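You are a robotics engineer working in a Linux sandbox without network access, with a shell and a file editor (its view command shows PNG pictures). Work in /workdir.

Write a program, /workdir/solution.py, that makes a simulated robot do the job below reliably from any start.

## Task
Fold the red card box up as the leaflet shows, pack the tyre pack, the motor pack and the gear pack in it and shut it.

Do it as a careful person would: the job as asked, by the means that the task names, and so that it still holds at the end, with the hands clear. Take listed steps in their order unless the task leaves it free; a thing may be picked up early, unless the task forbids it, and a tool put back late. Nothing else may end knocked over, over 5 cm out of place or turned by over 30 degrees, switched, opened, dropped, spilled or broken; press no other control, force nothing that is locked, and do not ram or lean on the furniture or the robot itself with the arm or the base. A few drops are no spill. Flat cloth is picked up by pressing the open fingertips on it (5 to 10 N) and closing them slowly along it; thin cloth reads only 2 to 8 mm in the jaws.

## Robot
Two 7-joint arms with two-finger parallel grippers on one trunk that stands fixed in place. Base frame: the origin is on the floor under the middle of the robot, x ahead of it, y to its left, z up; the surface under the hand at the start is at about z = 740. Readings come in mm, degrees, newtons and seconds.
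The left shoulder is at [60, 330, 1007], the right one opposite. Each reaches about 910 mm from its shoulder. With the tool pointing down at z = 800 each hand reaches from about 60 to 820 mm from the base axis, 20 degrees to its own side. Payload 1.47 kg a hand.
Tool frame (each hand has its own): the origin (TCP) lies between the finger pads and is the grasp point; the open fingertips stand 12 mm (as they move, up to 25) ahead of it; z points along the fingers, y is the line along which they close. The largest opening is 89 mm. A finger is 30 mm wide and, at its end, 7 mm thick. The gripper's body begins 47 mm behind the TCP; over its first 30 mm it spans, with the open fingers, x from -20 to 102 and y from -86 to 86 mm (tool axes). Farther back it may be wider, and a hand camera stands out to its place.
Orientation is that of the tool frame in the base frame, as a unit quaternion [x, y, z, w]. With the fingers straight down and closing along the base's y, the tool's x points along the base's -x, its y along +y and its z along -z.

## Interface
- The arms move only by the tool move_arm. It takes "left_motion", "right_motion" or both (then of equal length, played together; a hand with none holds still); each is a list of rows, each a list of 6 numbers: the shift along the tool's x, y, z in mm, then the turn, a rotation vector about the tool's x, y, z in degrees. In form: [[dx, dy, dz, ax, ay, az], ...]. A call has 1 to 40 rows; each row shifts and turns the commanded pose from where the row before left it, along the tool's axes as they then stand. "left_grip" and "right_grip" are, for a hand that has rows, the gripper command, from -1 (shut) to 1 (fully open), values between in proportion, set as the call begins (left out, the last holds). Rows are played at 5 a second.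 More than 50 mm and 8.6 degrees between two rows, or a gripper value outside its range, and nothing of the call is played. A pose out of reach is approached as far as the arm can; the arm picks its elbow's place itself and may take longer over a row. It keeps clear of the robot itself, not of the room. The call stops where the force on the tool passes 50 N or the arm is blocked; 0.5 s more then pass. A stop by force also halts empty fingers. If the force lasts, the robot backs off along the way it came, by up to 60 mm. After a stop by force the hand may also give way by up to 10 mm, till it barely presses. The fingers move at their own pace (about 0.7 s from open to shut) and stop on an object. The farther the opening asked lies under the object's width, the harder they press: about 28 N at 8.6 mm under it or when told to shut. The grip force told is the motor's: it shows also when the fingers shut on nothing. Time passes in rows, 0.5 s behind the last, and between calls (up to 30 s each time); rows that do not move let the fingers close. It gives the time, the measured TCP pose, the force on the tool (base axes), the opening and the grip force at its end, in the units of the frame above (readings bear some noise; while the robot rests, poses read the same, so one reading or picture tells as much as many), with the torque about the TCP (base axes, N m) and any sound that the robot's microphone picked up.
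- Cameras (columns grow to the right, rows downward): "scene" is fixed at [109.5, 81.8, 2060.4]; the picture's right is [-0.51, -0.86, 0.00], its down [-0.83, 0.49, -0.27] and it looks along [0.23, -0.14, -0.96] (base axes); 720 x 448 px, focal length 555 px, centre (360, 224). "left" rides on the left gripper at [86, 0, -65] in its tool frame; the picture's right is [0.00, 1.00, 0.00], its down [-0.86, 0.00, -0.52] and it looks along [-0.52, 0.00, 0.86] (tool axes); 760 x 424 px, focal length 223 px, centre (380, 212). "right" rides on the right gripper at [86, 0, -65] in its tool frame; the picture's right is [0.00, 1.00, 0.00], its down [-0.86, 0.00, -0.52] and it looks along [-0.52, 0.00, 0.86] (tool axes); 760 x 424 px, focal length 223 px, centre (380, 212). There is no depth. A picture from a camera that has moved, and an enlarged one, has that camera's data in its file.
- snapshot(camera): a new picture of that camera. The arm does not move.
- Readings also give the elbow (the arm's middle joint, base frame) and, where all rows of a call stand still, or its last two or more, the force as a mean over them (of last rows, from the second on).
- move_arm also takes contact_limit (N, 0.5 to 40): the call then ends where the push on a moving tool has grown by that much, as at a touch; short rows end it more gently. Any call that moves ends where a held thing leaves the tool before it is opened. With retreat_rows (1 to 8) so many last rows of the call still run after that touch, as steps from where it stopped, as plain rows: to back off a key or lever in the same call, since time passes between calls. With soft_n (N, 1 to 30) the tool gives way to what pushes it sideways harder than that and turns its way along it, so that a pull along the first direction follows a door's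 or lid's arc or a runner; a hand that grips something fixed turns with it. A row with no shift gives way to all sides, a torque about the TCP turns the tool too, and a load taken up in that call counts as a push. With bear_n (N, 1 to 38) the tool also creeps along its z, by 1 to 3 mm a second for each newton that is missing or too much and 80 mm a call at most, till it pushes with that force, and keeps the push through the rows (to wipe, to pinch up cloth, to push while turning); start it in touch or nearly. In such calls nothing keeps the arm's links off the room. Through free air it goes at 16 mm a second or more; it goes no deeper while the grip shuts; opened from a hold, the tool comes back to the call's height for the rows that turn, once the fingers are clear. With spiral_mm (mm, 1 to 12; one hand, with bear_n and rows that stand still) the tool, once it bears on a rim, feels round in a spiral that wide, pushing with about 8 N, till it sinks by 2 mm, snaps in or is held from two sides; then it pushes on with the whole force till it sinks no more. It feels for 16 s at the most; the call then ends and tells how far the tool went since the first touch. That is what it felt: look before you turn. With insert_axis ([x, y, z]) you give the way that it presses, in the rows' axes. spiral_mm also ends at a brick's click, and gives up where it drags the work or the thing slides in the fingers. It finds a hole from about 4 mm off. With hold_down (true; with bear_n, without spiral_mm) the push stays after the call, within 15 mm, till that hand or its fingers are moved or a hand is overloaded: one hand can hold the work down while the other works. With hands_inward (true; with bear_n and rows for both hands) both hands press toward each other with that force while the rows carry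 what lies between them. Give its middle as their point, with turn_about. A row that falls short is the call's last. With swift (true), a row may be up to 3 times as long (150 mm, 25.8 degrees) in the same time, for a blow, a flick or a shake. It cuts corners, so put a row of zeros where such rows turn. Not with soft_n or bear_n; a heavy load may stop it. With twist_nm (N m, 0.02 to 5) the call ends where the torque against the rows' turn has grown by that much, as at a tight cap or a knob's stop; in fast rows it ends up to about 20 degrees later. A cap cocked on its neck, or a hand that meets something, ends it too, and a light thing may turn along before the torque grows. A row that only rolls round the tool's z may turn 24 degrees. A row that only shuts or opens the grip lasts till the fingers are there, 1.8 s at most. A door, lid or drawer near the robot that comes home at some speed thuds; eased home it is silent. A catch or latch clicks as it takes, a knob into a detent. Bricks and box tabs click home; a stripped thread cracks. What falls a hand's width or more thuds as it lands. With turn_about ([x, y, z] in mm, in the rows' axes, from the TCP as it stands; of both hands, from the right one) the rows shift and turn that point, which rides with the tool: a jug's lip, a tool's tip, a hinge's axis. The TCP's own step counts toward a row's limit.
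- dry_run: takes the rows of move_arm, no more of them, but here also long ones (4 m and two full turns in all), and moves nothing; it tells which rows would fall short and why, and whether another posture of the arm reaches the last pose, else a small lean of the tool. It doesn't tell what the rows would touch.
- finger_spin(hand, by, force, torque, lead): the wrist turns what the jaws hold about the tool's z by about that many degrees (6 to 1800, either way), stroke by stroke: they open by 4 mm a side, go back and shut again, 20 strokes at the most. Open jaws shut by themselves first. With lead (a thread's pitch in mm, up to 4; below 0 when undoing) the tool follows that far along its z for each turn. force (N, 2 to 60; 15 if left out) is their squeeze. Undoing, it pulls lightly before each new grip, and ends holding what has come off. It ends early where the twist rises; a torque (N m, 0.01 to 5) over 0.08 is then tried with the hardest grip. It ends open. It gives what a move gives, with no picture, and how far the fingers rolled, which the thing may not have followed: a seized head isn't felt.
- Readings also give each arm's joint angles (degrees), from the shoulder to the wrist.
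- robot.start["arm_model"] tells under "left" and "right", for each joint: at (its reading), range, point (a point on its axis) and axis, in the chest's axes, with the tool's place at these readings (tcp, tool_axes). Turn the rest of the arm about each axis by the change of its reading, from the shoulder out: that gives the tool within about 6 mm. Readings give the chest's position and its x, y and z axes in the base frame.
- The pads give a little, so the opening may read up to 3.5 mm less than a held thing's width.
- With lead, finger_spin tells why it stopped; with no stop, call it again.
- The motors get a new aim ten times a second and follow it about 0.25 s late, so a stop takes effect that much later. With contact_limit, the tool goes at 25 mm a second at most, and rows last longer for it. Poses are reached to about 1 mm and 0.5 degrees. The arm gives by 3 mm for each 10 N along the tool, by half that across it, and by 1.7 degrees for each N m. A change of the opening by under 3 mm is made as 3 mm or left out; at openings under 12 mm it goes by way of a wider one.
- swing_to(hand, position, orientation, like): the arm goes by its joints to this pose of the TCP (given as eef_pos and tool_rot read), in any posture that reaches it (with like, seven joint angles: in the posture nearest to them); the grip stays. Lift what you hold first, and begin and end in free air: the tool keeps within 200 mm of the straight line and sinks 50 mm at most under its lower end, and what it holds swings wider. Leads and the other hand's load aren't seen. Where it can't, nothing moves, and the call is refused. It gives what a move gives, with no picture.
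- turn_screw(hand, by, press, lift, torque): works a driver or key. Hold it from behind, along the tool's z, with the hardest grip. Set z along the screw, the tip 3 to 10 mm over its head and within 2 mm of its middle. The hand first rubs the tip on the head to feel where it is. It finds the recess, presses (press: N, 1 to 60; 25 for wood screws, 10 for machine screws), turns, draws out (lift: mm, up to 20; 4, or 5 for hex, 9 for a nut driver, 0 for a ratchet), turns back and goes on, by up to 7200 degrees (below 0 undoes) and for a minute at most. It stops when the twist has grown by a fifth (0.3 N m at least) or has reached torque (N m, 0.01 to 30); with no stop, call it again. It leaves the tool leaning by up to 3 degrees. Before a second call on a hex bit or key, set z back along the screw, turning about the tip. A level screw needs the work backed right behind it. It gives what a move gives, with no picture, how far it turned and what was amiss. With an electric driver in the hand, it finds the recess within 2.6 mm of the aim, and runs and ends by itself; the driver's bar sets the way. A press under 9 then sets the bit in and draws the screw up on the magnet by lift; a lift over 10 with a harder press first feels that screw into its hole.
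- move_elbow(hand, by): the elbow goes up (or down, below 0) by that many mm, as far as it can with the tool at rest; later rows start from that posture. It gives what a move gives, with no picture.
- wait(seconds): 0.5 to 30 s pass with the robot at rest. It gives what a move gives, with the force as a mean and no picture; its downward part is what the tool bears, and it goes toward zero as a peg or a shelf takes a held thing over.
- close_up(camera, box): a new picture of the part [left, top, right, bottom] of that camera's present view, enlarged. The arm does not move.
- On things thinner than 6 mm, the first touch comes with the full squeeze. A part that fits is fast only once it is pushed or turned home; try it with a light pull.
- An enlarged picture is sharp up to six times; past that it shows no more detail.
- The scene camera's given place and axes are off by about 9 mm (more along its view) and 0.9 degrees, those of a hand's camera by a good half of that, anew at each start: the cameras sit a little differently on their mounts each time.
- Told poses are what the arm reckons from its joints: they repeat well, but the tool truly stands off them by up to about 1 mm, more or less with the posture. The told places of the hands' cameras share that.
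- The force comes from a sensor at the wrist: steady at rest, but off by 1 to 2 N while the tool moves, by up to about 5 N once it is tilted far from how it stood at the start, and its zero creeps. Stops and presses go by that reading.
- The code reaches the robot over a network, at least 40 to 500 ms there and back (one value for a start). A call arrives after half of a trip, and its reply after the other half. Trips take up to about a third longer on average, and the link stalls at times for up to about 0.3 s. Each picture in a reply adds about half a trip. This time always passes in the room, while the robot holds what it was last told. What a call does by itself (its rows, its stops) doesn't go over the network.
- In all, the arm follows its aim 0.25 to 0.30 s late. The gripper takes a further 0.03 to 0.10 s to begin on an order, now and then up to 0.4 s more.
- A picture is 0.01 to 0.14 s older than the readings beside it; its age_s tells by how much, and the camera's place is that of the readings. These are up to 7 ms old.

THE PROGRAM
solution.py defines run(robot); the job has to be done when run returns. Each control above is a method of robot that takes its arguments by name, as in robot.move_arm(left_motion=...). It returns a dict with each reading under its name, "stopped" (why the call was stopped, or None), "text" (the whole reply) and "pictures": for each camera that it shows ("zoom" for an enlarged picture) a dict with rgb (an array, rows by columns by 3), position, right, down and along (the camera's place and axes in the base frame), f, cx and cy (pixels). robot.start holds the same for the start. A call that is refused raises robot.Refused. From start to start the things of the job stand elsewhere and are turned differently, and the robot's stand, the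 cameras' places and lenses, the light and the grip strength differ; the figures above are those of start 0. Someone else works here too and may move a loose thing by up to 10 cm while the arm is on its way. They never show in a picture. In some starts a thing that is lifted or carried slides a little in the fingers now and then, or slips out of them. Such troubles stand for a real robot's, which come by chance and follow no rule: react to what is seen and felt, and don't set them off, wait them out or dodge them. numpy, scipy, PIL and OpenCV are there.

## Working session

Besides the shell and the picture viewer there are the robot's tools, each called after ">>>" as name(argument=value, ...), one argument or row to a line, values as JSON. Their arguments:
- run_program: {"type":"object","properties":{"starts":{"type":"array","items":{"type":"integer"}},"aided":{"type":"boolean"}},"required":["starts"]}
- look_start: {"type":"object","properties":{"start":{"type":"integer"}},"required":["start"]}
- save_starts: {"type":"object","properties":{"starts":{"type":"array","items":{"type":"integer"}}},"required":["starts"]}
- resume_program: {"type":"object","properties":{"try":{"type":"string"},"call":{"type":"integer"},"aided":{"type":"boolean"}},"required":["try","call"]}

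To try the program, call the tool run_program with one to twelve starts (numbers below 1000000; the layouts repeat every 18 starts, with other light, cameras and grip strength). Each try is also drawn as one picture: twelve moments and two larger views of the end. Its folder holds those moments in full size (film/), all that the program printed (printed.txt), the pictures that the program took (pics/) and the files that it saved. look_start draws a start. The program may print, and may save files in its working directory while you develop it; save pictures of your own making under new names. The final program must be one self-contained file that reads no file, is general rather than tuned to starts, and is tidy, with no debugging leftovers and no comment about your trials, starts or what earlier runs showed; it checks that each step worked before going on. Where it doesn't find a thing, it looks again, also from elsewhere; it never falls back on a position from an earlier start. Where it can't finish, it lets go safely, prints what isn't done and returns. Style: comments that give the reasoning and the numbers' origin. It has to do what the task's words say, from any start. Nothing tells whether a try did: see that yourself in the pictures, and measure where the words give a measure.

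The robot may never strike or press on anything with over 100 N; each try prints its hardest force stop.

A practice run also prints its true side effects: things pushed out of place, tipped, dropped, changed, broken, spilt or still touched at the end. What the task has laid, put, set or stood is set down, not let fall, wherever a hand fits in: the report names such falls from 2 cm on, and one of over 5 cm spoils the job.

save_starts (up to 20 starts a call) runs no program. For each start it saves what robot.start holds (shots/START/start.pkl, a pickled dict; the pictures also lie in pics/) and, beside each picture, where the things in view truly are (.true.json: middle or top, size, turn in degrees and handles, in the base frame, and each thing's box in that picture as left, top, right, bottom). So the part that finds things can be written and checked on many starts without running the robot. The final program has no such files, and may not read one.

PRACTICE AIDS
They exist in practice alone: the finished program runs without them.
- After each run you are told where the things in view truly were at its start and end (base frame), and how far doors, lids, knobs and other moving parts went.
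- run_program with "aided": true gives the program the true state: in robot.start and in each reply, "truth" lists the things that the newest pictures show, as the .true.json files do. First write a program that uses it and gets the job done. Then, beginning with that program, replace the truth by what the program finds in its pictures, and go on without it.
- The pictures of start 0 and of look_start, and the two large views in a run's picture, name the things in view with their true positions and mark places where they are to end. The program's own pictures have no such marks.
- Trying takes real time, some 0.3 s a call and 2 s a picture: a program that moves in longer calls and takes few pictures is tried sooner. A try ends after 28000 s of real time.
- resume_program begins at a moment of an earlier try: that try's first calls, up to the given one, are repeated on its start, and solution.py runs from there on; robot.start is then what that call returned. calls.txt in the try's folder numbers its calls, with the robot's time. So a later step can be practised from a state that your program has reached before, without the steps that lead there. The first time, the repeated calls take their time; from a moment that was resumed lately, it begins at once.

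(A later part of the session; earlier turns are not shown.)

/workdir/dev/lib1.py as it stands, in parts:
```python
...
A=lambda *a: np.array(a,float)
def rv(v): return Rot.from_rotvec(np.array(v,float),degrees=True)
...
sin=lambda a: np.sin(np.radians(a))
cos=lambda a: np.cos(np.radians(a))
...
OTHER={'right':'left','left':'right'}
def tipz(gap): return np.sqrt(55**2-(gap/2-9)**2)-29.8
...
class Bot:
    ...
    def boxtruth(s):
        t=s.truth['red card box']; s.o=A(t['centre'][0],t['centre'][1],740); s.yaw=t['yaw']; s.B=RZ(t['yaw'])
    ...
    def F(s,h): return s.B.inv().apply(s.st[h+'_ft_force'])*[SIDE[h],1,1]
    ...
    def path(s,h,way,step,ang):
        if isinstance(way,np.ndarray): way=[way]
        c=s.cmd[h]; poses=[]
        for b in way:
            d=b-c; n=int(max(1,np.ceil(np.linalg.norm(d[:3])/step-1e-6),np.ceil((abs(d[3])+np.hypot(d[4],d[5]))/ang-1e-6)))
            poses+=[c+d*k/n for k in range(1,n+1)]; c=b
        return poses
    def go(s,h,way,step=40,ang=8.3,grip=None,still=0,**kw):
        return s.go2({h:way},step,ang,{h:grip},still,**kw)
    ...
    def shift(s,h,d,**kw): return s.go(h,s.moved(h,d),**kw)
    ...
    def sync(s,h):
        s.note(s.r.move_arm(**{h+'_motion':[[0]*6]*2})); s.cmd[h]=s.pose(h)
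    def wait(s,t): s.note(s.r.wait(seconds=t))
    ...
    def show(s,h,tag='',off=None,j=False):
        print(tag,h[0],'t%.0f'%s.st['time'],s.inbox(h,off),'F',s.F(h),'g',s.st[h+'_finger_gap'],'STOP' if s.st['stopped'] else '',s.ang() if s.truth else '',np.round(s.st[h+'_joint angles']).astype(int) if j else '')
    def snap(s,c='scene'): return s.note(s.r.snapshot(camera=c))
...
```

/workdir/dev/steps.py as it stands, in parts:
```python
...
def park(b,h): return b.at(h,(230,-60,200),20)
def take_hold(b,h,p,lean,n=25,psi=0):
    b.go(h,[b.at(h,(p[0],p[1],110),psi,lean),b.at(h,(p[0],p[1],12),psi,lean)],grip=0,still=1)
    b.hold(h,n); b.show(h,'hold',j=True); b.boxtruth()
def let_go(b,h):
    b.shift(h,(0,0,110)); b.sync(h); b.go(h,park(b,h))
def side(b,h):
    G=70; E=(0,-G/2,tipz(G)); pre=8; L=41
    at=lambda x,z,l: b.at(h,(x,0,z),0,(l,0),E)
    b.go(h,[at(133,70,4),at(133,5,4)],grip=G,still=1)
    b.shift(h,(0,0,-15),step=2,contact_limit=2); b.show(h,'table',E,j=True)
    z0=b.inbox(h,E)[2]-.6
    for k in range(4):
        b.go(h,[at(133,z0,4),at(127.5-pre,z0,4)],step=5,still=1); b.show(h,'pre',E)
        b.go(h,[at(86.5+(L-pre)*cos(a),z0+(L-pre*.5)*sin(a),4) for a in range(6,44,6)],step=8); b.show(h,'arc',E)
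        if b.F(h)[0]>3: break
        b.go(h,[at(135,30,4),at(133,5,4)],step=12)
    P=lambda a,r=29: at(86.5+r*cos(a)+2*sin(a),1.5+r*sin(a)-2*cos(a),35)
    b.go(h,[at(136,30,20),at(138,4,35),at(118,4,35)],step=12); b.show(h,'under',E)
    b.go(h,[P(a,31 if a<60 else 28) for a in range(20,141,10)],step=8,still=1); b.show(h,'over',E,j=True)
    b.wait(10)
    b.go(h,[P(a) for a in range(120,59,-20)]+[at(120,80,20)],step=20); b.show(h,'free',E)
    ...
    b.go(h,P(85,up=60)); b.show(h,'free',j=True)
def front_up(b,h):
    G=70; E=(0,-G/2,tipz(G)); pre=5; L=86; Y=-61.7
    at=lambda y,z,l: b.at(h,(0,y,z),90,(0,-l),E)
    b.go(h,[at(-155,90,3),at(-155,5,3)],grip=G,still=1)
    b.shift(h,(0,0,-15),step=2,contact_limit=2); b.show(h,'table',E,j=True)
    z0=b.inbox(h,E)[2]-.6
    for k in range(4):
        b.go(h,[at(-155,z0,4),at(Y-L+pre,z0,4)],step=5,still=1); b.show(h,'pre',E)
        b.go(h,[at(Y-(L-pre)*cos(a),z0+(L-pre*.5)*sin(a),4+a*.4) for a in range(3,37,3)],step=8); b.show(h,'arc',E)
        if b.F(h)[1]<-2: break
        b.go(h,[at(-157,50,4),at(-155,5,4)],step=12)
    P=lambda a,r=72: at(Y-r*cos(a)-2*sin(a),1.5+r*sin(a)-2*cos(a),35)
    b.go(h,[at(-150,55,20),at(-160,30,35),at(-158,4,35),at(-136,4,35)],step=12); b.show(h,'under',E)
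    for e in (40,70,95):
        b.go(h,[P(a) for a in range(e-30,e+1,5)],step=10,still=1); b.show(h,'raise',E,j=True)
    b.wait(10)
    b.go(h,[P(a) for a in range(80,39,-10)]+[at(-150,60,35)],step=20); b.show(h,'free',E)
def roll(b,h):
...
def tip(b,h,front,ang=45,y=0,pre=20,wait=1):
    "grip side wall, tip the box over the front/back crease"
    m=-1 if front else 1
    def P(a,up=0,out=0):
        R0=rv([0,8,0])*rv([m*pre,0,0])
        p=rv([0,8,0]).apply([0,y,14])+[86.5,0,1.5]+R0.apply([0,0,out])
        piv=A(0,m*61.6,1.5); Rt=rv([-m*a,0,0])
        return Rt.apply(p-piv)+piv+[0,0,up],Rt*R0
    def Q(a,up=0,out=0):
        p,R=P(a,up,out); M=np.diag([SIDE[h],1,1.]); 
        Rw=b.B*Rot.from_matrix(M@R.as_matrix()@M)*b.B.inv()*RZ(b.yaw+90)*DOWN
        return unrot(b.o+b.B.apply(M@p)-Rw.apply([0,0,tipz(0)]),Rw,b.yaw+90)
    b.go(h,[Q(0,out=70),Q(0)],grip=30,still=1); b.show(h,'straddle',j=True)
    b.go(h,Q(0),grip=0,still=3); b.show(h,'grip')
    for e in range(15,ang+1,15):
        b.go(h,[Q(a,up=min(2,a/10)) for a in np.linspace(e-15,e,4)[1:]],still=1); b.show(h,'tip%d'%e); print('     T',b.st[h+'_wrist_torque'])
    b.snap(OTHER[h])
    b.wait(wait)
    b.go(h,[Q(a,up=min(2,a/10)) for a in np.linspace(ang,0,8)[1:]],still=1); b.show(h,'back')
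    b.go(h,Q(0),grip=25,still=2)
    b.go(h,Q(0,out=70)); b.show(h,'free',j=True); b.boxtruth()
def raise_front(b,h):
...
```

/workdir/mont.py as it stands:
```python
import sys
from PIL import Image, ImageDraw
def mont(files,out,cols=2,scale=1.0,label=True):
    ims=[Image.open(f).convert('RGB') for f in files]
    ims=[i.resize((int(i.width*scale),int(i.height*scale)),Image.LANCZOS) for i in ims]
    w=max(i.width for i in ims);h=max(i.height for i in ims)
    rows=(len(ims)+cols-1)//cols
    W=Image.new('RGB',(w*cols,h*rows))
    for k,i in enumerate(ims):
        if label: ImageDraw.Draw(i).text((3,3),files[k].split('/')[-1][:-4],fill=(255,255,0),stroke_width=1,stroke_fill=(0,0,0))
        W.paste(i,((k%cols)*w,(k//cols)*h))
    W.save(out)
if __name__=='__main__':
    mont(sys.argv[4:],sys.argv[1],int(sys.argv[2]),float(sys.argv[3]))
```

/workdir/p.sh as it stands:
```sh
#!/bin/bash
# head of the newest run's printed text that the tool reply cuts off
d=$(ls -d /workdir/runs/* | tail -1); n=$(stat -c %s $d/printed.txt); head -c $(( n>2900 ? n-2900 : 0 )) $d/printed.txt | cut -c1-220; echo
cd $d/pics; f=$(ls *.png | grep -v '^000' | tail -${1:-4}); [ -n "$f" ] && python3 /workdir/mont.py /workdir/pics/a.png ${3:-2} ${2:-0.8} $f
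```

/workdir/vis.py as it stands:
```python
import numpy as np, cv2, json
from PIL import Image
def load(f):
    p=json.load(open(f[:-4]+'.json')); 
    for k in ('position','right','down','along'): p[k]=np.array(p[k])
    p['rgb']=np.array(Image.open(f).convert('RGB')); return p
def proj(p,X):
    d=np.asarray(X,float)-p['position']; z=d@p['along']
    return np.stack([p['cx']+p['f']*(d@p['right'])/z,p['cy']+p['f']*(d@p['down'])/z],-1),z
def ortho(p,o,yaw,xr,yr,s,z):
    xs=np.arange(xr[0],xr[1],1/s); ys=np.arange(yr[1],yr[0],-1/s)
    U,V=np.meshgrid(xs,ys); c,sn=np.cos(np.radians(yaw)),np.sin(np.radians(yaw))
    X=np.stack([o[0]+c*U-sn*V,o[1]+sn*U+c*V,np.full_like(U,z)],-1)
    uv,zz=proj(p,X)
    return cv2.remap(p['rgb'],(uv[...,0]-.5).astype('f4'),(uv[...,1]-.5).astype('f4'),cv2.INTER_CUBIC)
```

>>> resume_program(
  try="011_start5",
  call=25,
  aided=true,
)

```text
start 5: the program ran to its end; ended at 88 s after 11 calls; force stops 0; side effects: post box is still touched; picture: runs/015_start5/film.png
truly, at the start (base frame, mm): red card box middle [422.0, 102.0, 741.0], turned -90.0 degrees; tyre pack middle [435.0, -186.0, 751.0], turned -72.0 degrees; red card box inside top [424.0, 102.0, 743.0], turned -90.0 degrees; motor pack middle [506.0, 319.0, 752.0], turned 82.0 degrees; gear pack middle [587.0, 300.0, 750.0], turned -127.0 degrees; red card box right side middle [421.0, -5.0, 741.0], turned to 0.0 degrees (shut 90.0, open 0.0); red card box right back ear middle [503.0, -5.0, 741.0], turned to 0.0 degrees (shut 90.0, open 0.0); red card box right front ear middle [337.0, -4.0, 741.0], turned to -0.0 degrees (shut 90.0, open 0.0); red card box right lid wing middle [583.0, 4.0, 741.0], turned to 0.0 degrees (shut 90.0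, open 0.0); red card box back wall middle [504.0, 102.0, 741.0], turned to -0.0 degrees (shut 90.0, open 0.0); red card box front wall middle [340.0, 103.0, 741.0], turned to -0.0 degrees (shut 90.0, open 0.0); red card box lid middle [581.0, 101.0, 741.0], turned to -0.0 degrees (shut 90.0, open 0.0); scrap tray middle [520.0, 450.0, 751.0], turned -93.0 degrees; red card box wall top middle [316.0, 103.0, 741.0], turned to -0.0 degrees (shut 90.0, open 0.0); red thumb nut middle [540.0, 587.0, 791.0], turned -90.0 degrees; red card box inner wall middle [292.0, 103.0, 741.0], turned to -0.0 degrees (shut 90.0, open 0.0)
truly, at the end (base frame, mm): red card box middle [454.0, 66.0, 741.0], turned -86.0 degrees; tyre pack middle [435.0, -186.0, 751.0], turned -72.0 degrees; red card box inside top [456.0, 66.0, 743.0], turned -86.0 degrees; motor pack middle [506.0, 319.0, 752.0], turned 82.0 degrees; gear pack middle [587.0, 300.0, 750.0], turned -127.0 degrees; red card box right side middle [461.0, -22.0, 762.0], turned to 85.9 degrees (shut 90.0, open 0.0); red card box left side middle [446.0, 172.0, 742.0], turned to 0.4 degrees (shut 90.0, open 0.0); red card box back wall middle [536.0, 72.0, 741.0], turned to 0.1 degrees (shut 90.0, open 0.0); red card box right front ear middle [378.0, -34.0, 762.0], turned to -11.3 degrees (shut 90.0, open 0.0); red card box right back ear middle [542.0, -20.0, 761.0], turned to -11.3 degrees (shut 90.0, open 0.0); red card box left back ear middle [527.0, 178.0, 742.0], turned to 0.3 degrees (shut 90.0, open 0.0); red card box front wall middle [372.0, 59.0, 742.0], turned to 0.0 degrees (shut 90.0, open 0.0); red card box left front ear middle [362.0, 166.0, 742.0], turned to 0.0 degrees (shut 90.0, open 0.0); red card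 box wall top middle [348.0, 57.0, 742.0], turned to -0.0 degrees (shut 90.0, open 0.0); red card box inner wall middle [325.0, 55.0, 742.0], turned to -0.0 degrees (shut 90.0, open 0.0); red card box lid middle [613.0, 78.0, 742.0], turned to -0.0 degrees (shut 90.0, open 0.0)
truly, parts that move: red card box right side turns from 90 (shut) to 0 (open) degrees: 0 at the start, 0 to 145.8 on the way, 85.9 at the end; red card box right back ear turns from 90 (shut) to 0 (open) degrees: 0 at the start, -27.7 to 0.2 on the way, -11.3 at the end; red card box right front ear turns from 90 (shut) to 0 (open) degrees: -0 at the start, -27.7 to -0 on the way, -11.3 at the end; red card box right lid wing turns from 90 (shut) to 0 (open) degrees: 0 at the start, 0 to 0.1 on the way, 0.1 at the end; red card box back wall turns from 90 (shut) to 0 (open) degrees: -0 at the start, -0 to 0.1 on the way, 0.1 at the end; red card box front wall turns from 90 (shut) to 0 (open) degrees: -0 at the start, -0 to 0.1 on the way, 0 at the end; red card box lid turns from 90 (shut) to 0 (open) degrees: -0 at the start, -0 to -0 on the way, -0 at the end; red card box wall top turns from 90 (shut) to 0 (open) degrees: -0 at the start, -0 to -0 on the way, -0 at the end
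over r t63 [65.   0.2 30. ] F [ 2.7 -0.2  0.8] g 70.4  RS=127 box 453 65 -86  
z24 r t65 [59.   0.2 25.6] F [ 7.2 -1.4  3.9] g 71.2  RbE=-8 RfE=-8 RS=139 box 453 65 -86  
z20 r t66 [58.4  0.3 23.1] F [ 7.  -2.8  5.4] g 71.2  RbE=-16 RfE=-16 RS=142 box 453 65 -86  
z17 r t68 [59.7  0.2 19.9] F [ 8.8 -2.8  6. ] g 72.0  RbE=-20 RfE=-20 RS=143 box 453 65 -86  
z14 r t70 [60.6  0.2 16. ] F [ 9.6 -2.9  5.7] g 72.4  RbE=-23 RfE=-23 RS=145 box 453 65 -86  
z11 r t71 [61.4  0.6 13.3] F [10.4 -2.5  5.2] g 72.8  RbE=-26 RfE=-26 RS=145 box 454 65 -86  
z8 r t73 [59.9  1.9 10.3] F [ 8.1 -0.2  3.3] g 73.2  RbE=-28 RfE=-28 RS=146 box 454 65 -86  
z5 r t74 [59.1  2.2  6.6] F [6.2 0.4 2.1] g 73.2  RbE=-27 RfE=-27 RS=145 box 454 66 -86  
w r t86 [59.   2.3  6.6] F [5.7 0.5 2.2] g 73.2  RbE=-25 RfE=-25 RS=145 box 454 66 -86  
free r t88 [101.1  -0.4  25.8] F [-0.1  0.1 -0.3] g 70.4  RbE=-11 RfE=-11 RS=86 box 454 66 -86
```

```bash
cd /workdir; ls runs/015*/pics runs/015*/film; python3 mont.py pics/a.png 2 1.0 $(ls runs/015*/pics/*left.png | tail -1) $(ls runs/015*/film/* | tail -3)
```

```text
runs/015_start5/film:
00_0s.png
01_9s.png
02_16s.png
03_28s.png
04_35s.png
05_43s.png
06_49s.png
07_55s.png
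08_63s.png
09_75s.png
10_86s.png
11_88s.png

runs/015_start5/pics:
045_left.json
045_left.png
```

View /workdir/pics/a.png

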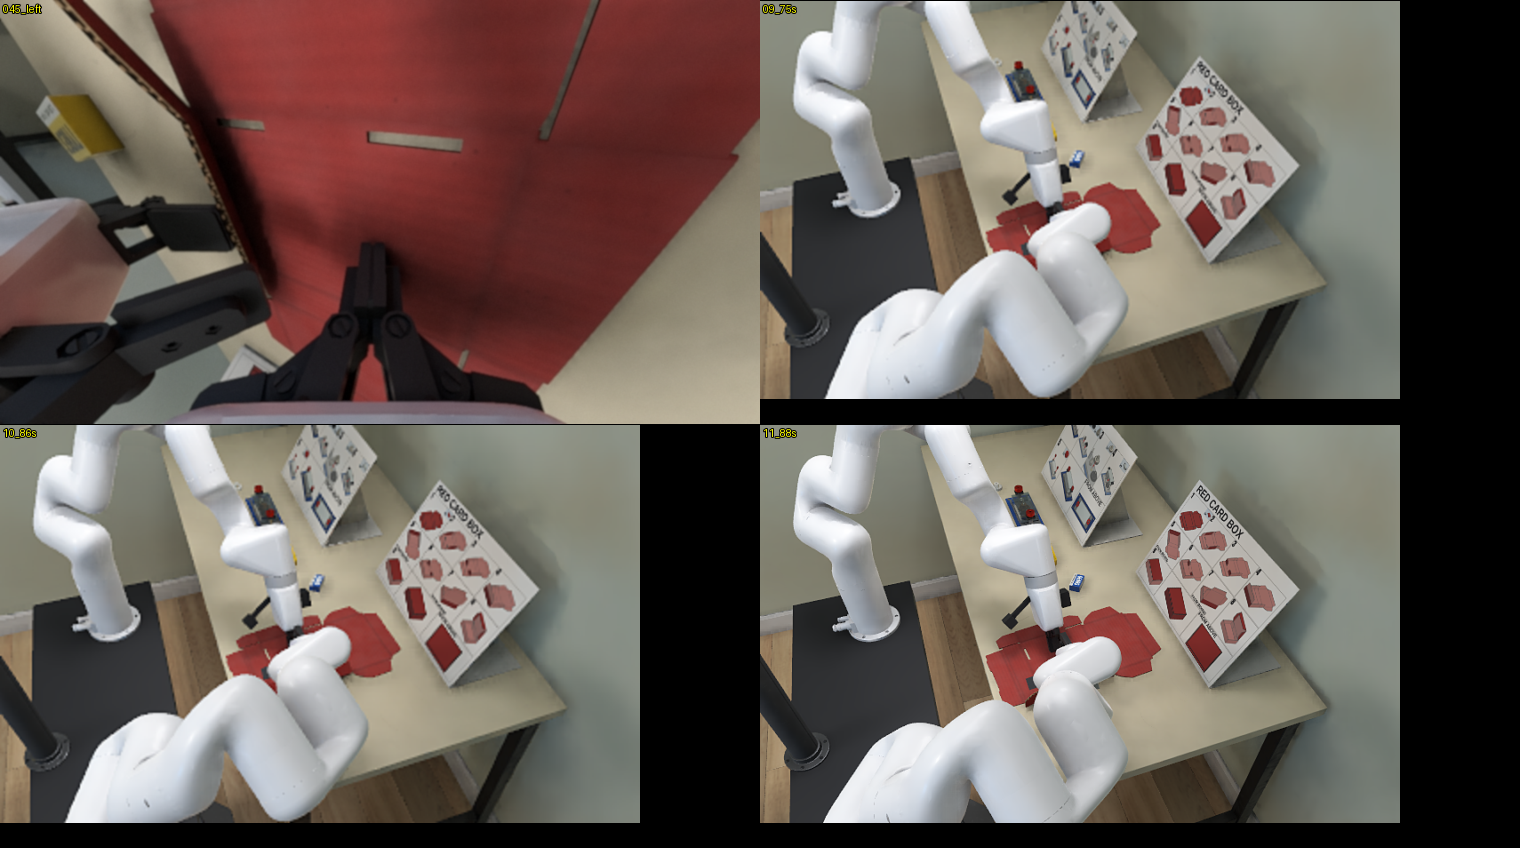

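```bash
cd /workdir; cat > /tmp/a.py <<'EOF'
import sys; sys.path.insert(0,'/workdir')
from vis import *
p=load('/workdir/runs/015_start5/pics/045_left.png')
yaw=np.radians(-86); o=np.array([453.5,65.5,740]); B=np.array([[np.cos(yaw),-np.sin(yaw),0],[np.sin(yaw),np.cos(yaw),0],[0,0,1]])
S=4; im=cv2.resize(p['rgb'][90:340,60:360],None,fx=S,fy=S,interpolation=cv2.INTER_CUBIC); im=(255*(im/255.)**.55).astype('u1')
def line(P,c):
    uv,_=proj(p,o+np.array(P)@B.T); uv=((uv-[60,90])*S).astype(int); cv2.polylines(im,[uv],False,c,1)
s,c=np.sin(np.radians(35)),np.cos(np.radians(35))
line([[59+37*s,-13,6.6+37*c],[59,-13,6.6],[59,17,6.6],[59+37*s,17,6.6+37*c]],(0,255,0))
line([[59+37*s-73*c,-13,6.6+37*c+73*s],[59-73*c,-13,6.6+73*s],[59-73*c,17,6.6+73*s],[59+37*s-73*c,17,6.6+37*c+73*s]],(0,255,255))
line([[52.8,-58,25],[52.8,58,25]],(0,0,255))
Image.fromarray(im).save('/workdir/pics/a.png')
EOF
python3 /tmp/a.py
```

```text
(no output)
```

View /workdir/pics/a.png

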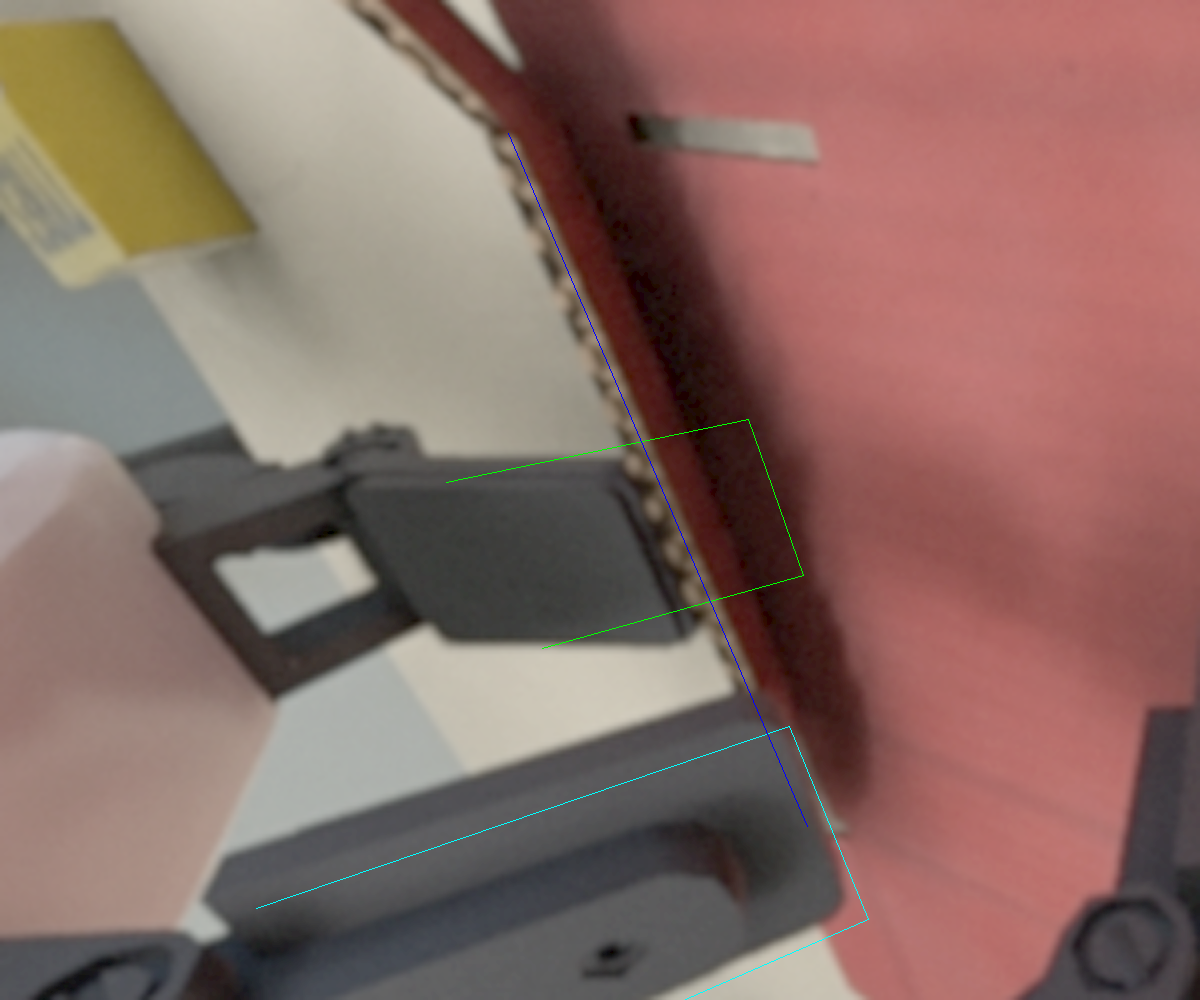

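```bash
cd /workdir; cat > dev/e5.py <<'EOF'
def run(robot):
    b=Bot(robot); h='right'
    G=70; E=(0,-G/2,tipz(G))
    at=lambda x,z,l: b.at(h,(x,0,z),0,(l,0),E)
    P=lambda a,r=29: at(86.5+r*cos(a)+2*sin(a),1.5+r*sin(a)-2*cos(a),35)
    b.go(h,[P(a,31) for a in range(20,111,10)]+[P(80),at(135,45,25)],step=12); b.show(h,'up',E)
    C=(0,5,tipz(0))
    S=lambda a,r=34: b.at(h,(86.5+r*cos(a)+1.5*sin(a),0,1.5+r*sin(a)-1.5*cos(a)),0,(15,0),C)
    b.go(h,[at(165,55,20)]); b.go(h,at(165,55,20),grip=0,still=2)
    b.go(h,[S(40,48),S(50,40)]+[S(a) for a in range(60,131,10)],step=10,still=1); b.show(h,'130',C)
    for a in (140,145,150,153,156,159,162):
        b.go(h,S(a),still=2); b.show(h,'a%d'%a,C)
        if np.linalg.norm(b.F(h))>35 or b.truth['right side']['now']>150: break
    b.snap('left')
    b.wait(10); b.show(h,'w',C); b.go(h,[S(a,36) for a in range(130,69,-20)]); b.show(h,'free',C)
EOF
cat dev/lib1.py dev/steps.py dev/e5.py > solution.py
```

```text
(no output)
```

>>> resume_program(
  try="011_start5",
  call=25,
  aided=true,
)

```text
start 5: the program ran to its end; ended at 94 s after 13 calls; force stops 0; side effects: post box is still touched; picture: runs/016_start5/film.png
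truly, at the start (base frame, mm): red card box middle [422.0, 102.0, 741.0], turned -90.0 degrees; tyre pack middle [435.0, -186.0, 751.0], turned -72.0 degrees; red card box inside top [424.0, 102.0, 743.0], turned -90.0 degrees; motor pack middle [506.0, 319.0, 752.0], turned 82.0 degrees; gear pack middle [587.0, 300.0, 750.0], turned -127.0 degrees; red card box right side middle [421.0, -5.0, 741.0], turned to 0.0 degrees (shut 90.0, open 0.0); red card box right back ear middle [503.0, -5.0, 741.0], turned to 0.0 degrees (shut 90.0, open 0.0); red card box right front ear middle [337.0, -4.0, 741.0], turned to -0.0 degrees (shut 90.0, open 0.0); red card box right lid wing middle [583.0, 4.0, 741.0], turned to 0.0 degrees (shut 90.0, open 0.0); red card box back wall middle [504.0, 102.0, 741.0], turned to -0.0 degrees (shut 90.0, open 0.0); red card box front wall middle [340.0, 103.0, 741.0], turned to -0.0 degrees (shut 90.0, open 0.0); red card box lid middle [581.0, 101.0, 741.0], turned to -0.0 degrees (shut 90.0, open 0.0); scrap tray middle [520.0, 450.0, 751.0], turned -93.0 degrees; red card box wall top middle [316.0, 103.0, 741.0], turned to -0.0 degrees (shut 90.0, open 0.0); red thumb nut middle [540.0, 587.0, 791.0], turned -90.0 degrees; red card box inner wall middle [292.0, 103.0, 741.0], turned to -0.0 degrees (shut 90.0, open 0.0)
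truly, at the end (base frame, mm): red card box middle [454.0, 65.0, 741.0], turned -86.0 degrees; tyre pack middle [435.0, -186.0, 751.0], turned -72.0 degrees; red card box inside top [456.0, 65.0, 743.0], turned -86.0 degrees; motor pack middle [506.0, 319.0, 752.0], turned 82.0 degrees; gear pack middle [587.0, 300.0, 750.0], turned -127.0 degrees; red card box right side middle [461.0, -20.0, 762.0], turned to 91.7 degrees (shut 90.0, open 0.0); red card box left side middle [446.0, 172.0, 742.0], turned to 0.4 degrees (shut 90.0, open 0.0); red card box back wall middle [536.0, 72.0, 741.0], turned to 0.1 degrees (shut 90.0, open 0.0); red card box right front ear middle [382.0, -39.0, 762.0], turned to -30.1 degrees (shut 90.0, open 0.0); red card box right back ear middle [540.0, -26.0, 762.0], turned to -30.1 degrees (shut 90.0, open 0.0); red card box left back ear middle [527.0, 178.0, 742.0], turned to 0.3 degrees (shut 90.0, open 0.0); red card box front wall middle [372.0, 59.0, 742.0], turned to 0.0 degrees (shut 90.0, open 0.0); red card box left front ear middle [362.0, 165.0, 742.0], turned to 0.0 degrees (shut 90.0, open 0.0); red card box wall top middle [348.0, 57.0, 742.0], turned to -0.0 degrees (shut 90.0, open 0.0); red card box inner wall middle [325.0, 55.0, 742.0], turned to -0.0 degrees (shut 90.0, open 0.0); red card box lid middle [613.0, 78.0, 742.0], turned to -0.1 degrees (shut 90.0, open 0.0)
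truly, parts that move: red card box right side turns from 90 (shut) to 0 (open) degrees: 0 at the start, 0 to 153.5 on the way, 91.7 at the end; red card box right back ear turns from 90 (shut) to 0 (open) degrees: 0 at the start, -55.9 to 0.2 on the way, -30.1 at the end; red card box right front ear turns from 90 (shut) to 0 (open) degrees: -0 at the start, -56 to -0 on the way, -30.1 at the end; red card box right lid wing turns from 90 (shut) to 0 (open) degrees: 0 at the start, 0 to 0 on the way, 0 at the end; red card box back wall turns from 90 (shut) to 0 (open) degrees: -0 at the start, -0 to 0.2 on the way, 0.1 at the end; red card box front wall turns from 90 (shut) to 0 (open) degrees: -0 at the start, -0 to -0 on the way, 0 at the end; red card box lid turns from 90 (shut) to 0 (open) degrees: -0 at the start, -0.1 to -0 on the way, -0.1 at the end; red card box wall top turns from 90 (shut) to 0 (open) degrees: -0 at the start, -0 to -0 on the way, -0 at the end
up r t64 [133.7  -0.4  44.5] F [-0.1 -0.2 -0.3] g 70.0  RS=49 box 453 65 -86  
130 r t71 [65.3 -0.4 28.4] F [ 3.  -0.7  0.4] g 0.0  RS=129 box 453 65 -86  
a140 r t73 [61.9 -0.2 25.2] F [ 4.7 -1.6  2.5] g 0.0  RbE=-4 RfE=-4 RS=136 box 453 65 -86  
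a145 r t74 [60.2 -0.2 23.7] F [ 6.2 -3.   4. ] g 0.0  RbE=-10 RfE=-10 RS=140 box 453 65 -86  
a150 r t76 [58.9 -0.1 22.2] F [ 7.1 -3.9  6.3] g 0.0  RbE=-18 RfE=-18 RS=143 box 454 65 -86  
a153 r t78 [57.8 -0.3 21.1] F [ 7.9 -3.9  7.5] g 0.0  RbE=-25 RfE=-25 RS=145 box 454 65 -86  
a156 r t79 [57.3 -0.1 20. ] F [ 8.8 -3.8  8.9] g 0.0  RbE=-30 RfE=-30 RS=147 box 454 65 -86  
a159 r t81 [56.2  0.3 18.5] F [ 8.1 -3.8  9.1] g 0.0  RbE=-42 RfE=-42 RS=150 box 454 65 -86  
w r t92 [55.3  0.5 17.4] F [ 5.1 -1.5  5.5] g 0.0  RbE=-56 RfE=-56 RS=154 box 454 65 -86  
free r t94 [99.  -0.6 34.5] F [-0.3  0.3 -0.4] g 0.0  RbE=-30 RfE=-30 RS=92 box 454 65 -86
```

```bash
cd /workdir; python3 - <<'EOF'
s=open('dev/steps.py').read()
i=s.index("    b.go(h,[P(a,31 if a<60 else 28)"); j=s.index("def front_up")
new='''    b.go(h,[P(a,31) for a in range(20,111,10)]+[P(80),at(135,45,25),at(165,55,20)],step=12); b.boxtruth()
    C=(0,5,tipz(0))
    S=lambda a,r=34: b.at(h,(86.5+r*cos(a)+1.5*sin(a),0,1.5+r*sin(a)-1.5*cos(a)),0,(15,0),C)
    b.go(h,b.cmd[h],grip=0,still=1)
    b.go(h,[S(40,48),S(50,40)]+[S(a) for a in list(range(60,141,10))+[145,150,154,157]],step=10,still=1); b.show(h,'over',C)
    b.wait(10); b.show(h,'held',C)
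    b.go(h,[S(a,36) for a in range(130,69,-20)]+[b.at(h,(115,0,90),0,(10,0))]); b.show(h,'free',C)
def ear(b,h,front,end=145,tilt=1,a0=-22):
    m=-1 if front else 1
    def P(a,r=33,z=24,up=0):
        v=rv([0,tilt,0]).apply([-r*sin(a),m*(58.3+r*cos(a)),z])+[86.5,0,1.5+up]
        return b.at(h,v,a if front else 180-a,(tilt,0))
    b.go(h,[P(a0,up=50),P(a0)],grip=36,still=1)
    b.go(h,P(a0),grip=0,still=2); b.show(h,'grip',j=True)
    b.go(h,[P(x) for x in np.linspace(a0,end,22)[1:]],still=1); b.show(h,'ear',j=True)
    b.wait(10)
    b.go(h,[P(a) for a in np.linspace(end,85,9)[1:]]);
    b.go(h,P(85),grip=25,still=2)
    b.go(h,P(85,up=60)); b.show(h,'free',j=True)
'''
s=s[:i]+new+s[j:]
s=s.replace("R0=rv([0,8,0])*rv([m*pre,0,0])","R0=rv([m*pre,0,0])").replace("p=rv([0,8,0]).apply([0,y,14])+","p=A(0,y,14)+")
s=s.replace("""b.show(h,'tip%d'%e); print('     T',b.st[h+'_wrist_torque'])""","b.show(h,'tip%d'%e)").replace("    b.snap(OTHER[h])\n","")
open('dev/steps.py','w').write(s)
EOF
cat > dev/e4.py <<'EOF'
def run(robot):
    b=Bot(robot)
    take_hold(b,'left',(30,0),(25,0)); side(b,'right')
    let_go(b,'left')
    take_hold(b,'right',(30,0),(25,0)); side(b,'left')
    b.sync('right'); b.shift('right',(0,0,110)); b.sync('right')
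    take_hold(b,'right',(30,20),(15,25),psi=180)
    ear(b,'left',True); b.go('left',park(b,'left'))
    let_go(b,'right')
    take_hold(b,'left',(30,20),(15,25),psi=180)
    ear(b,'right',True); b.go('right',park(b,'right'))
    b.sync('left'); b.shift('left',(0,0,110)); b.sync('left')
    tip(b,'left',True)
    take_hold(b,'left',(30,20),(15,25),psi=180)
    raise_front(b,'right')
    roll(b,'right')
    b.snap('right'); b.snap('left')
EOF
cat dev/lib1.py dev/steps.py dev/e4.py > solution.py
```

```text
(no output)
```

>>> run_program(
  starts=[5],
  aided=true,
)

```text
start 5: the program ran to its end; ended at 284 s after 94 calls; force stops 0; side effects: post box is still touched; picture: runs/017_start5/film.png
truly, at the start (base frame, mm): red card box middle [422.0, 102.0, 741.0], turned -90.0 degrees; tyre pack middle [435.0, -186.0, 751.0], turned -72.0 degrees; red card box inside top [424.0, 102.0, 743.0], turned -90.0 degrees; motor pack middle [506.0, 319.0, 752.0], turned 82.0 degrees; gear pack middle [587.0, 300.0, 750.0], turned -127.0 degrees; red card box right side middle [421.0, -5.0, 741.0], turned to 0.0 degrees (shut 90.0, open 0.0); red card box right back ear middle [503.0, -5.0, 741.0], turned to 0.0 degrees (shut 90.0, open 0.0); red card box right front ear middle [337.0, -4.0, 741.0], turned to -0.0 degrees (shut 90.0, open 0.0); red card box right lid wing middle [583.0, 4.0, 741.0], turned to 0.0 degrees (shut 90.0, open 0.0); red card box back wall middle [504.0, 102.0, 741.0], turned to -0.0 degrees (shut 90.0, open 0.0); red card box front wall middle [340.0, 103.0, 741.0], turned to -0.0 degrees (shut 90.0, open 0.0); red card box lid middle [581.0, 101.0, 741.0], turned to -0.0 degrees (shut 90.0, open 0.0); scrap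 tray middle [520.0, 450.0, 751.0], turned -93.0 degrees; red card box wall top middle [316.0, 103.0, 741.0], turned to -0.0 degrees (shut 90.0, open 0.0); red thumb nut middle [540.0, 587.0, 791.0], turned -90.0 degrees; red card box inner wall middle [292.0, 103.0, 741.0], turned to -0.0 degrees (shut 90.0, open 0.0)
truly, at the end (base frame, mm): red card box middle [434.0, 99.0, 741.0], turned -89.0 degrees; tyre pack middle [435.0, -186.0, 751.0], turned -72.0 degrees; red card box inside top [436.0, 99.0, 743.0], turned -89.0 degrees; red card box left side middle [433.0, 185.0, 762.0], turned to 89.7 degrees (shut 90.0, open 0.0); red card box inner wall middle [366.0, 98.0, 793.0], turned to 34.1 degrees (shut 90.0, open 0.0); red card box back wall middle [517.0, 100.0, 741.0], turned to 0.3 degrees (shut 90.0, open 0.0); red card box left back ear middle [512.0, 196.0, 762.0], turned to -22.7 degrees (shut 90.0, open 0.0); red card box wall top middle [349.0, 97.0, 777.0], turned to 56.7 degrees (shut 90.0, open 0.0); red card box left front ear middle [374.0, 159.0, 762.0], turned to 86.8 degrees (shut 90.0, open 0.0); red card box front wall middle [360.0, 98.0, 758.0], turned to 52.3 degrees (shut 90.0, open 0.0); red card box right front ear middle [375.0, 36.0, 763.0], turned to 85.9 degrees (shut 90.0, open 0.0); red card box right side middle [436.0, 12.0, 762.0], turned to 88.0 degrees (shut 90.0, open 0.0); red card box lid middle [594.0, 101.0, 742.0], turned to 0.0 degrees (shut 90.0, open 0.0); red card box right back ear middle [517.0, 7.0, 762.0], turned to -15.1 degrees (shut 90.0, open 0.0); red card box left lid wing middle [594.0, 199.0, 742.0], turned to -0.0 degrees (shut 90.0, open 0.0); red card box right lid wing middle [598.0, 5.0,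 742.0], turned to -0.0 degrees (shut 90.0, open 0.0)
truly, parts that move: red card box right side turns from 90 (shut) to 0 (open) degrees: 0 at the start, 0 to 147.6 on the way, 88 at the end; red card box right back ear turns from 90 (shut) to 0 (open) degrees: 0 at the start, -32.9 to 0.1 on the way, -15.1 at the end; red card box right front ear turns from 90 (shut) to 0 (open) degrees: -0 at the start, -32.9 to 144.7 on the way, 85.9 at the end; red card box right lid wing turns from 90 (shut) to 0 (open) degrees: 0 at the start, 0 to 0 on the way, -0 at the end; red card box back wall turns from 90 (shut) to 0 (open) degrees: -0 at the start, -0.5 to 0.4 on the way, 0.3 at the end; red card box front wall turns from 90 (shut) to 0 (open) degrees: -0 at the start, -0 to 90.7 on the way, 52.3 at the end; red card box lid turns from 90 (shut) to 0 (open) degrees: -0 at the start, -0.1 to 0.1 on the way, 0 at the end; red card box wall top turns from 90 (shut) to 0 (open) degrees: -0 at the start, -0 to 97.5 on the way, 56.7 at the end
 0.1  0.7] g 46.0  fW=70 LbE=-23 LfE=87 LS=87 RbE=-15 RfE=87 RS=86 Wtop=2 box 434 99 -89  
push r t256 [ -0.5 -68.8  73.7] F [-0.6 -0.6  1.5] g 46.0  fW=85 inW=2 LbE=-23 LfE=89 LS=87 RbE=-15 RfE=89 RS=86 Wtop=3 box 434 99 -89  
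push r t258 [ -0.6 -53.3  71.7] F [ 0.3 -2.5  2.4] g 46.0  fW=91 inW=8 LbE=-23 LfE=90 LS=87 RbE=-15 RfE=90 RS=86 Wtop=10 box 434 99 -89  
push r t259 [ -0.6 -41.4  65.1] F [ 0.6 -3.2  4.6] g 46.4  fW=91 inW=12 LbE=-23 LfE=90 LS=87 RbE=-15 RfE=90 RS=86 Wtop=30 box 434 99 -89  
push r t261 [ -0.7 -31.9  52.7] F [ 0.8 -1.1  5.8] g 46.4  fW=91 inW=12 LbE=-23 LfE=90 LS=88 RbE=-15 RfE=91 RS=87 Wtop=59 box 434 99 -89  
pinch r t264 [ -0.7 -29.9  44.9] F [ 0.4 -0.7  5.1] g 41.2  fW=91 inW=11 LbE=-23 LfE=90 LS=88 RbE=-15 RfE=92 RS=88 Wtop=76 box 434 99 -89  
  !! ['stopped in row 4 (right hand): the held thing left the tool; the commanded pose is now the measured one']
pinch r t266 [ -0.8 -32.   39.2] F [-0.7 -0.2  2.9] g 34.0 STOP fW=89 inW=8 LbE=-23 LfE=90 LS=89 RbE=-15 RfE=90 RS=89 Wtop=92 box 434 99 -89  
  !! ['stopped in row 3 (right hand): the held thing left the tool; the commanded pose is now the measured one']
pinch r t268 [ -1.2 -34.2  33.2] F [-0.2  1.4  4.3] g 29.6 STOP fW=88 inW=20 LbE=-23 LfE=90 LS=90 RbE=-15 RfE=90 RS=90 Wtop=97 box 434 99 -89  
  !! ['stopped in row 6 (right hand): the held thing left the tool; the commanded pose is now the measured one']
pinch r t270 [ -1.5 -37.8  25.5] F [-1.1  2.6  1.6] g 23.6 STOP fW=88 inW=42 LbE=-23 LfE=90 LS=90 RbE=-15 RfE=90 RS=90 Wtop=97 box 434 99 -89  
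  !! ['stopped in row 4 (right hand): the held thing left the tool; the commanded pose is now the measured one']
pinch r t272 [ -1.  -42.2  20.3] F [-1.   2.3 -0.3] g 18.8 STOP fW=88 inW=59 LbE=-23 LfE=90 LS=90 RbE=-15 RfE=90 RS=90 Wtop=98 box 434 99 -89  
pinch r t274 [ -0.7 -42.7  20.1] F [1.9 4.  7.3] g 18.4  fW=88 inW=60 LbE=-23 LfE=90 LS=90 RbE=-15 RfE=90 RS=90 Wtop=97 box 434 99 -89  
pinch r t276 [ -0.9 -42.8  20.4] F [2.1 6.2 9.8] g 18.4  fW=88 inW=60 LbE=-23 LfE=90 LS=90 RbE=-15 RfE=90 RS=90 Wtop=97 box 434 99 -89  
pinch r t278 [ -1.1 -43.   20.4] F [1.2 7.2 8.9] g 18.4  fW=88 inW=61 LbE=-23 LfE=90 LS=90 RbE=-15 RfE=90 RS=90 Wtop=96 box 434 99 -89  
open r t280 [ -1.3 -32.3  20.9] F [-0.4  0.9  1.4] g 40.0  fW=87 inW=48 LbE=-23 LfE=89 LS=90 RbE=-15 RfE=89 RS=90 Wtop=89 box 434 99 -89  
free r t282 [  0.1 -57.6  95.6] F [ 0.2  0.3 -0.2] g 39.6  fW=52 inW=34 LbE=-23 LfE=87 LS=90 RbE=-15 RfE=86 RS=88 Wtop=57 box 434 99 -89
```

```bash
cd /workdir; ./p.sh 4 1.0 2
```

```text
hold l t15 [29.8 -0.6  3.1] F [ 5.3 -6.8 24.3] g 0.0   box 422 102 -90  [ 130  -28 -115  149   -1   14 -169]
table r t19 [133.6  -0.6   0.4] F [ 0.2  0.2 -0.3] g 70.0 STOP  box 422 102 -90  [  32   23    9  126   -2   28 -138]
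pre r t21 [125.4   0.1  -0.3] F [ 9.2 -1.2  2.4] g 72.0   box 422 102 -90  
arc r t24 [117.5   0.2  23.3] F [ 9.1 -0.1  0.9] g 71.6  RS=36 box 422 102 -90  
under r t26 [119.8   0.6   4.2] F [ 3.   0.3 -0.5] g 70.4  RS=17 box 423 102 -90  
over r t38 [59.3  0.9 20.2] F [ 9.3 -3.5 11. ] g 0.0  RbE=-22 RfE=-22 RS=145 box 423 102 -90  
held r t49 [58.1  1.4 19.3] F [ 6.4 -1.8  7.8] g 0.0  RbE=-33 RfE=-33 RS=148 box 423 102 -90  
free r t51 [110.7  -0.1  91.1] F [ 0.4  0.1 -0.3] g 0.0  RbE=-15 RfE=-15 RS=88 box 423 102 -90  
hold r t61 [25.5  0.8  4.5] F [-1.6 -5.7 24.3] g 0.0  RbE=-15 RfE=-15 RS=95 box 423 103 -90  [   1   34   41  128  -12   10 -135]
table l t65 [132.2   0.2   0.5] F [-0.2  0.5  0.5] g 70.0 STOP RbE=-15 RfE=-15 RS=95 box 423 102 -90  [  39    9  -19  147   17   24 -175]
pre l t67 [124.1  -0.   -0. ] F [10.3 -0.1  1.9] g 72.4  RbE=-15 RfE=-15 RS=96 box 424 102 -90  
arc l t70 [114.8  -0.4  23.7] F [8.5 0.2 1.1] g 72.0  LS=36 RbE=-15 RfE=-15 RS=98 box 424 100 -90  
under l t74 [117.7   0.2   4.2] F [2.6 0.9 0.4] g 70.4  LS=16 RbE=-15 RfE=-15 RS=100 box 424 100 -90  
over l t86 [57.7  1.  20.6] F [ 9.3 -3.8 13.5] g 0.0  LbE=-26 LfE=-26 LS=146 RbE=-15 RfE=-15 RS=101 box 425 99 -90  
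held l t96 [56.1  1.4 18.9] F [ 4.9 -0.7  7.3] g 0.0  LbE=-45 LfE=-45 LS=150 RbE=-15 RfE=-15 RS=101 box 425 98 -90  
free l t99 [109.8   0.4  91.3] F [ 0.6  0.4 -0.2] g 0.0  LbE=-23 LfE=-23 LS=90 RbE=-15 RfE=-15 RS=101 box 425 98 -90  
  !! off right 16 [-17.7, 23.6, 61.2, 128.6, -3.7, 23.2, -138.4]
hold r t112 [27.6 21.   8.6] F [ 7.  -6.4 25.6] g 0.0  LbE=-23 LfE=-23 LS=90 RbE=-15 RfE=-15 RS=88 box 426 99 -90  [19 42 20 95 16 57 25]
grip l t116 [ 99.3 -88.4  25.8] F [3.  1.1 0.1] g 3.2  LbE=-23 LfE=-22 LS=91 RbE=-15 RfE=-15 RS=88 box 427 100 -90  [ -85   34  101  158  -54   42 -139]
ear l t122 [ 67.6 -31.5  26. ] F [3.2 2.6 0. ] g 3.2  LbE=-23 LfE=144 LS=88 RbE=-15 RfE=-15 RS=88 box 427 100 -89  [-74  -9 102 149  20  30 -24]
free l t138 [ 52.3 -61.5  86.1] F [0.5 0.3 0. ] g 24.8  LbE=-23 LfE=84 LS=89 RbE=-15 RfE=-15 RS=88 box 427 100 -89  [-90  24 119 150 -29  45 -43]
  !! off right 15 [18.0, 33.2, 21.2, 93.1, 16.9, 68.0, 28.7]
hold l t158 [29.1 20.7  8.7] F [ 6.9 -7.  25.5] g 0.0  LbE=-23 LfE=84 LS=89 RbE=-15 RfE=-15 RS=88 box 428 100 -89  [-28  39  48 116  -8  56  23]
grip r t163 [ 99.6 -89.   25.2] F [ 1.1  2.8 -0.1] g 3.2  LbE=-23 LfE=84 LS=89 RbE=-15 RfE=-22 RS=89 box 429 99 -89  [  20   12   28  137  -10   32 -146]
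ear r t168 [ 68.5 -31.   26. ] F [1.9 2.1 0.5] g 3.2  LbE=-23 LfE=84 LS=89 RbE=-15 RfE=145 RS=89 box 429 99 -89  [ 44  20   2 123   0  36  10]
free r t185 [ 53.9 -61.5  86.3] F [ 0.1  0.3 -0.1] g 24.8  LbE=-23 LfE=84 LS=89 RbE=-15 RfE=85 RS=88 box 429 99 -89  [ 35  12  16 124  -4  44 -43]
straddle l t198 [86.7 -1.5 15.3] F [ 0.9  0.4 -0.6] g 30.0  LbE=-23 LfE=84 LS=89 RbE=-15 RfE=85 RS=88 box 429 99 -89  [ -51   59   77  122  -49   74 -124]
grip l t200 [86.5 -0.9 16.7] F [ 0.8  0.1 -0.6] g 2.8  LbE=-23 LfE=84 LS=90 RbE=-15 RfE=85 RS=88 box 431 100 -89  
tip15 l t202 [86.7 -6.8 33.4] F [1.1 0.9 1.9] g 2.8  fW=11 LbE=-23 LfE=84 LS=90 RbE=-15 RfE=85 RS=88 Wtop=3 box 428 100 -89 15 
tip30 l t204 [ 85.9 -16.   48. ] F [-0.5  1.   2.3] g 3.2  fW=24 inW=2 LbE=-23 LfE=84 LS=90 RbE=-15 RfE=85 RS=88 Wtop=4 box 422 99 -89 30 
tip45 l t206 [ 86.5 -28.2  58.2] F [0.5 1.2 2.1] g 2.8  fW=38 inW=2 LbE=-23 LfE=85 LS=89 RbE=-15 RfE=85 RS=88 Wtop=4 box 413 100 -88 45 
back l t210 [87.  -0.9 16.5] F [ 1.1 -0.1  1.8] g 2.8  fW=18 LbE=-23 LfE=85 LS=90 RbE=-15 RfE=85 RS=88 box 431 101 -89  
free l t214 [86.6 22.6 81.6] F [ 0.7  0.3 -0.1] g 24.8  fW=18 LbE=-23 LfE=85 LS=90 RbE=-15 RfE=85 RS=88 box 431 101 -89  [ -51   54   82  115  -42   82 -128]
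hold l t222 [30.  20.   8.8] F [ 6.3 -7.1 25.1] g 0.0  fW=18 LbE=-23 LfE=85 LS=90 RbE=-15 RfE=85 RS=88 box 431 100 -89  [-27  38  47 116  -6  56  23]
under r t227 [  -0.4 -135.9    6.7] F [-0.3  0.1  0.9] g 70.0  fW=18 LbE=-23 LfE=85 LS=90 RbE=-15 RfE=85 RS=88 box 432 100 -89  
raise r t229 [  -0.3 -119.1   46.4] F [ 1.2 -1.8  0.4] g 70.4  fW=36 inW=5 LbE=-23 LfE=85 LS=90 RbE=-15 RfE=85 RS=88 Wtop=6 box 432 100 -89  [ 23  22  47 127 -74  50  33]
raise r t232 [ -0.8 -88.9  69. ] F [ 1.  -1.4  0.2] g 70.4  fW=63 inW=5 LbE=-23 LfE=87 LS=88 RbE=-15 RfE=86 RS=87 Wtop=6 box 433 100 -89  [ 20  20  47 125 -72  48  26]
raise r t235 [ -0.3 -57.8  74.5] F [ 0.1 -1.3  2. ] g 70.4  fW=88 inW=5 LbE=-23 LfE=89 LS=88 RbE=-15 RfE=89 RS=87 Wtop=6 box 433 100 -89  [ 18  22  45 122 -72  47  22]
free r t248 [   0.3 -150.3   60.3] F [0.  0.5 0.
```

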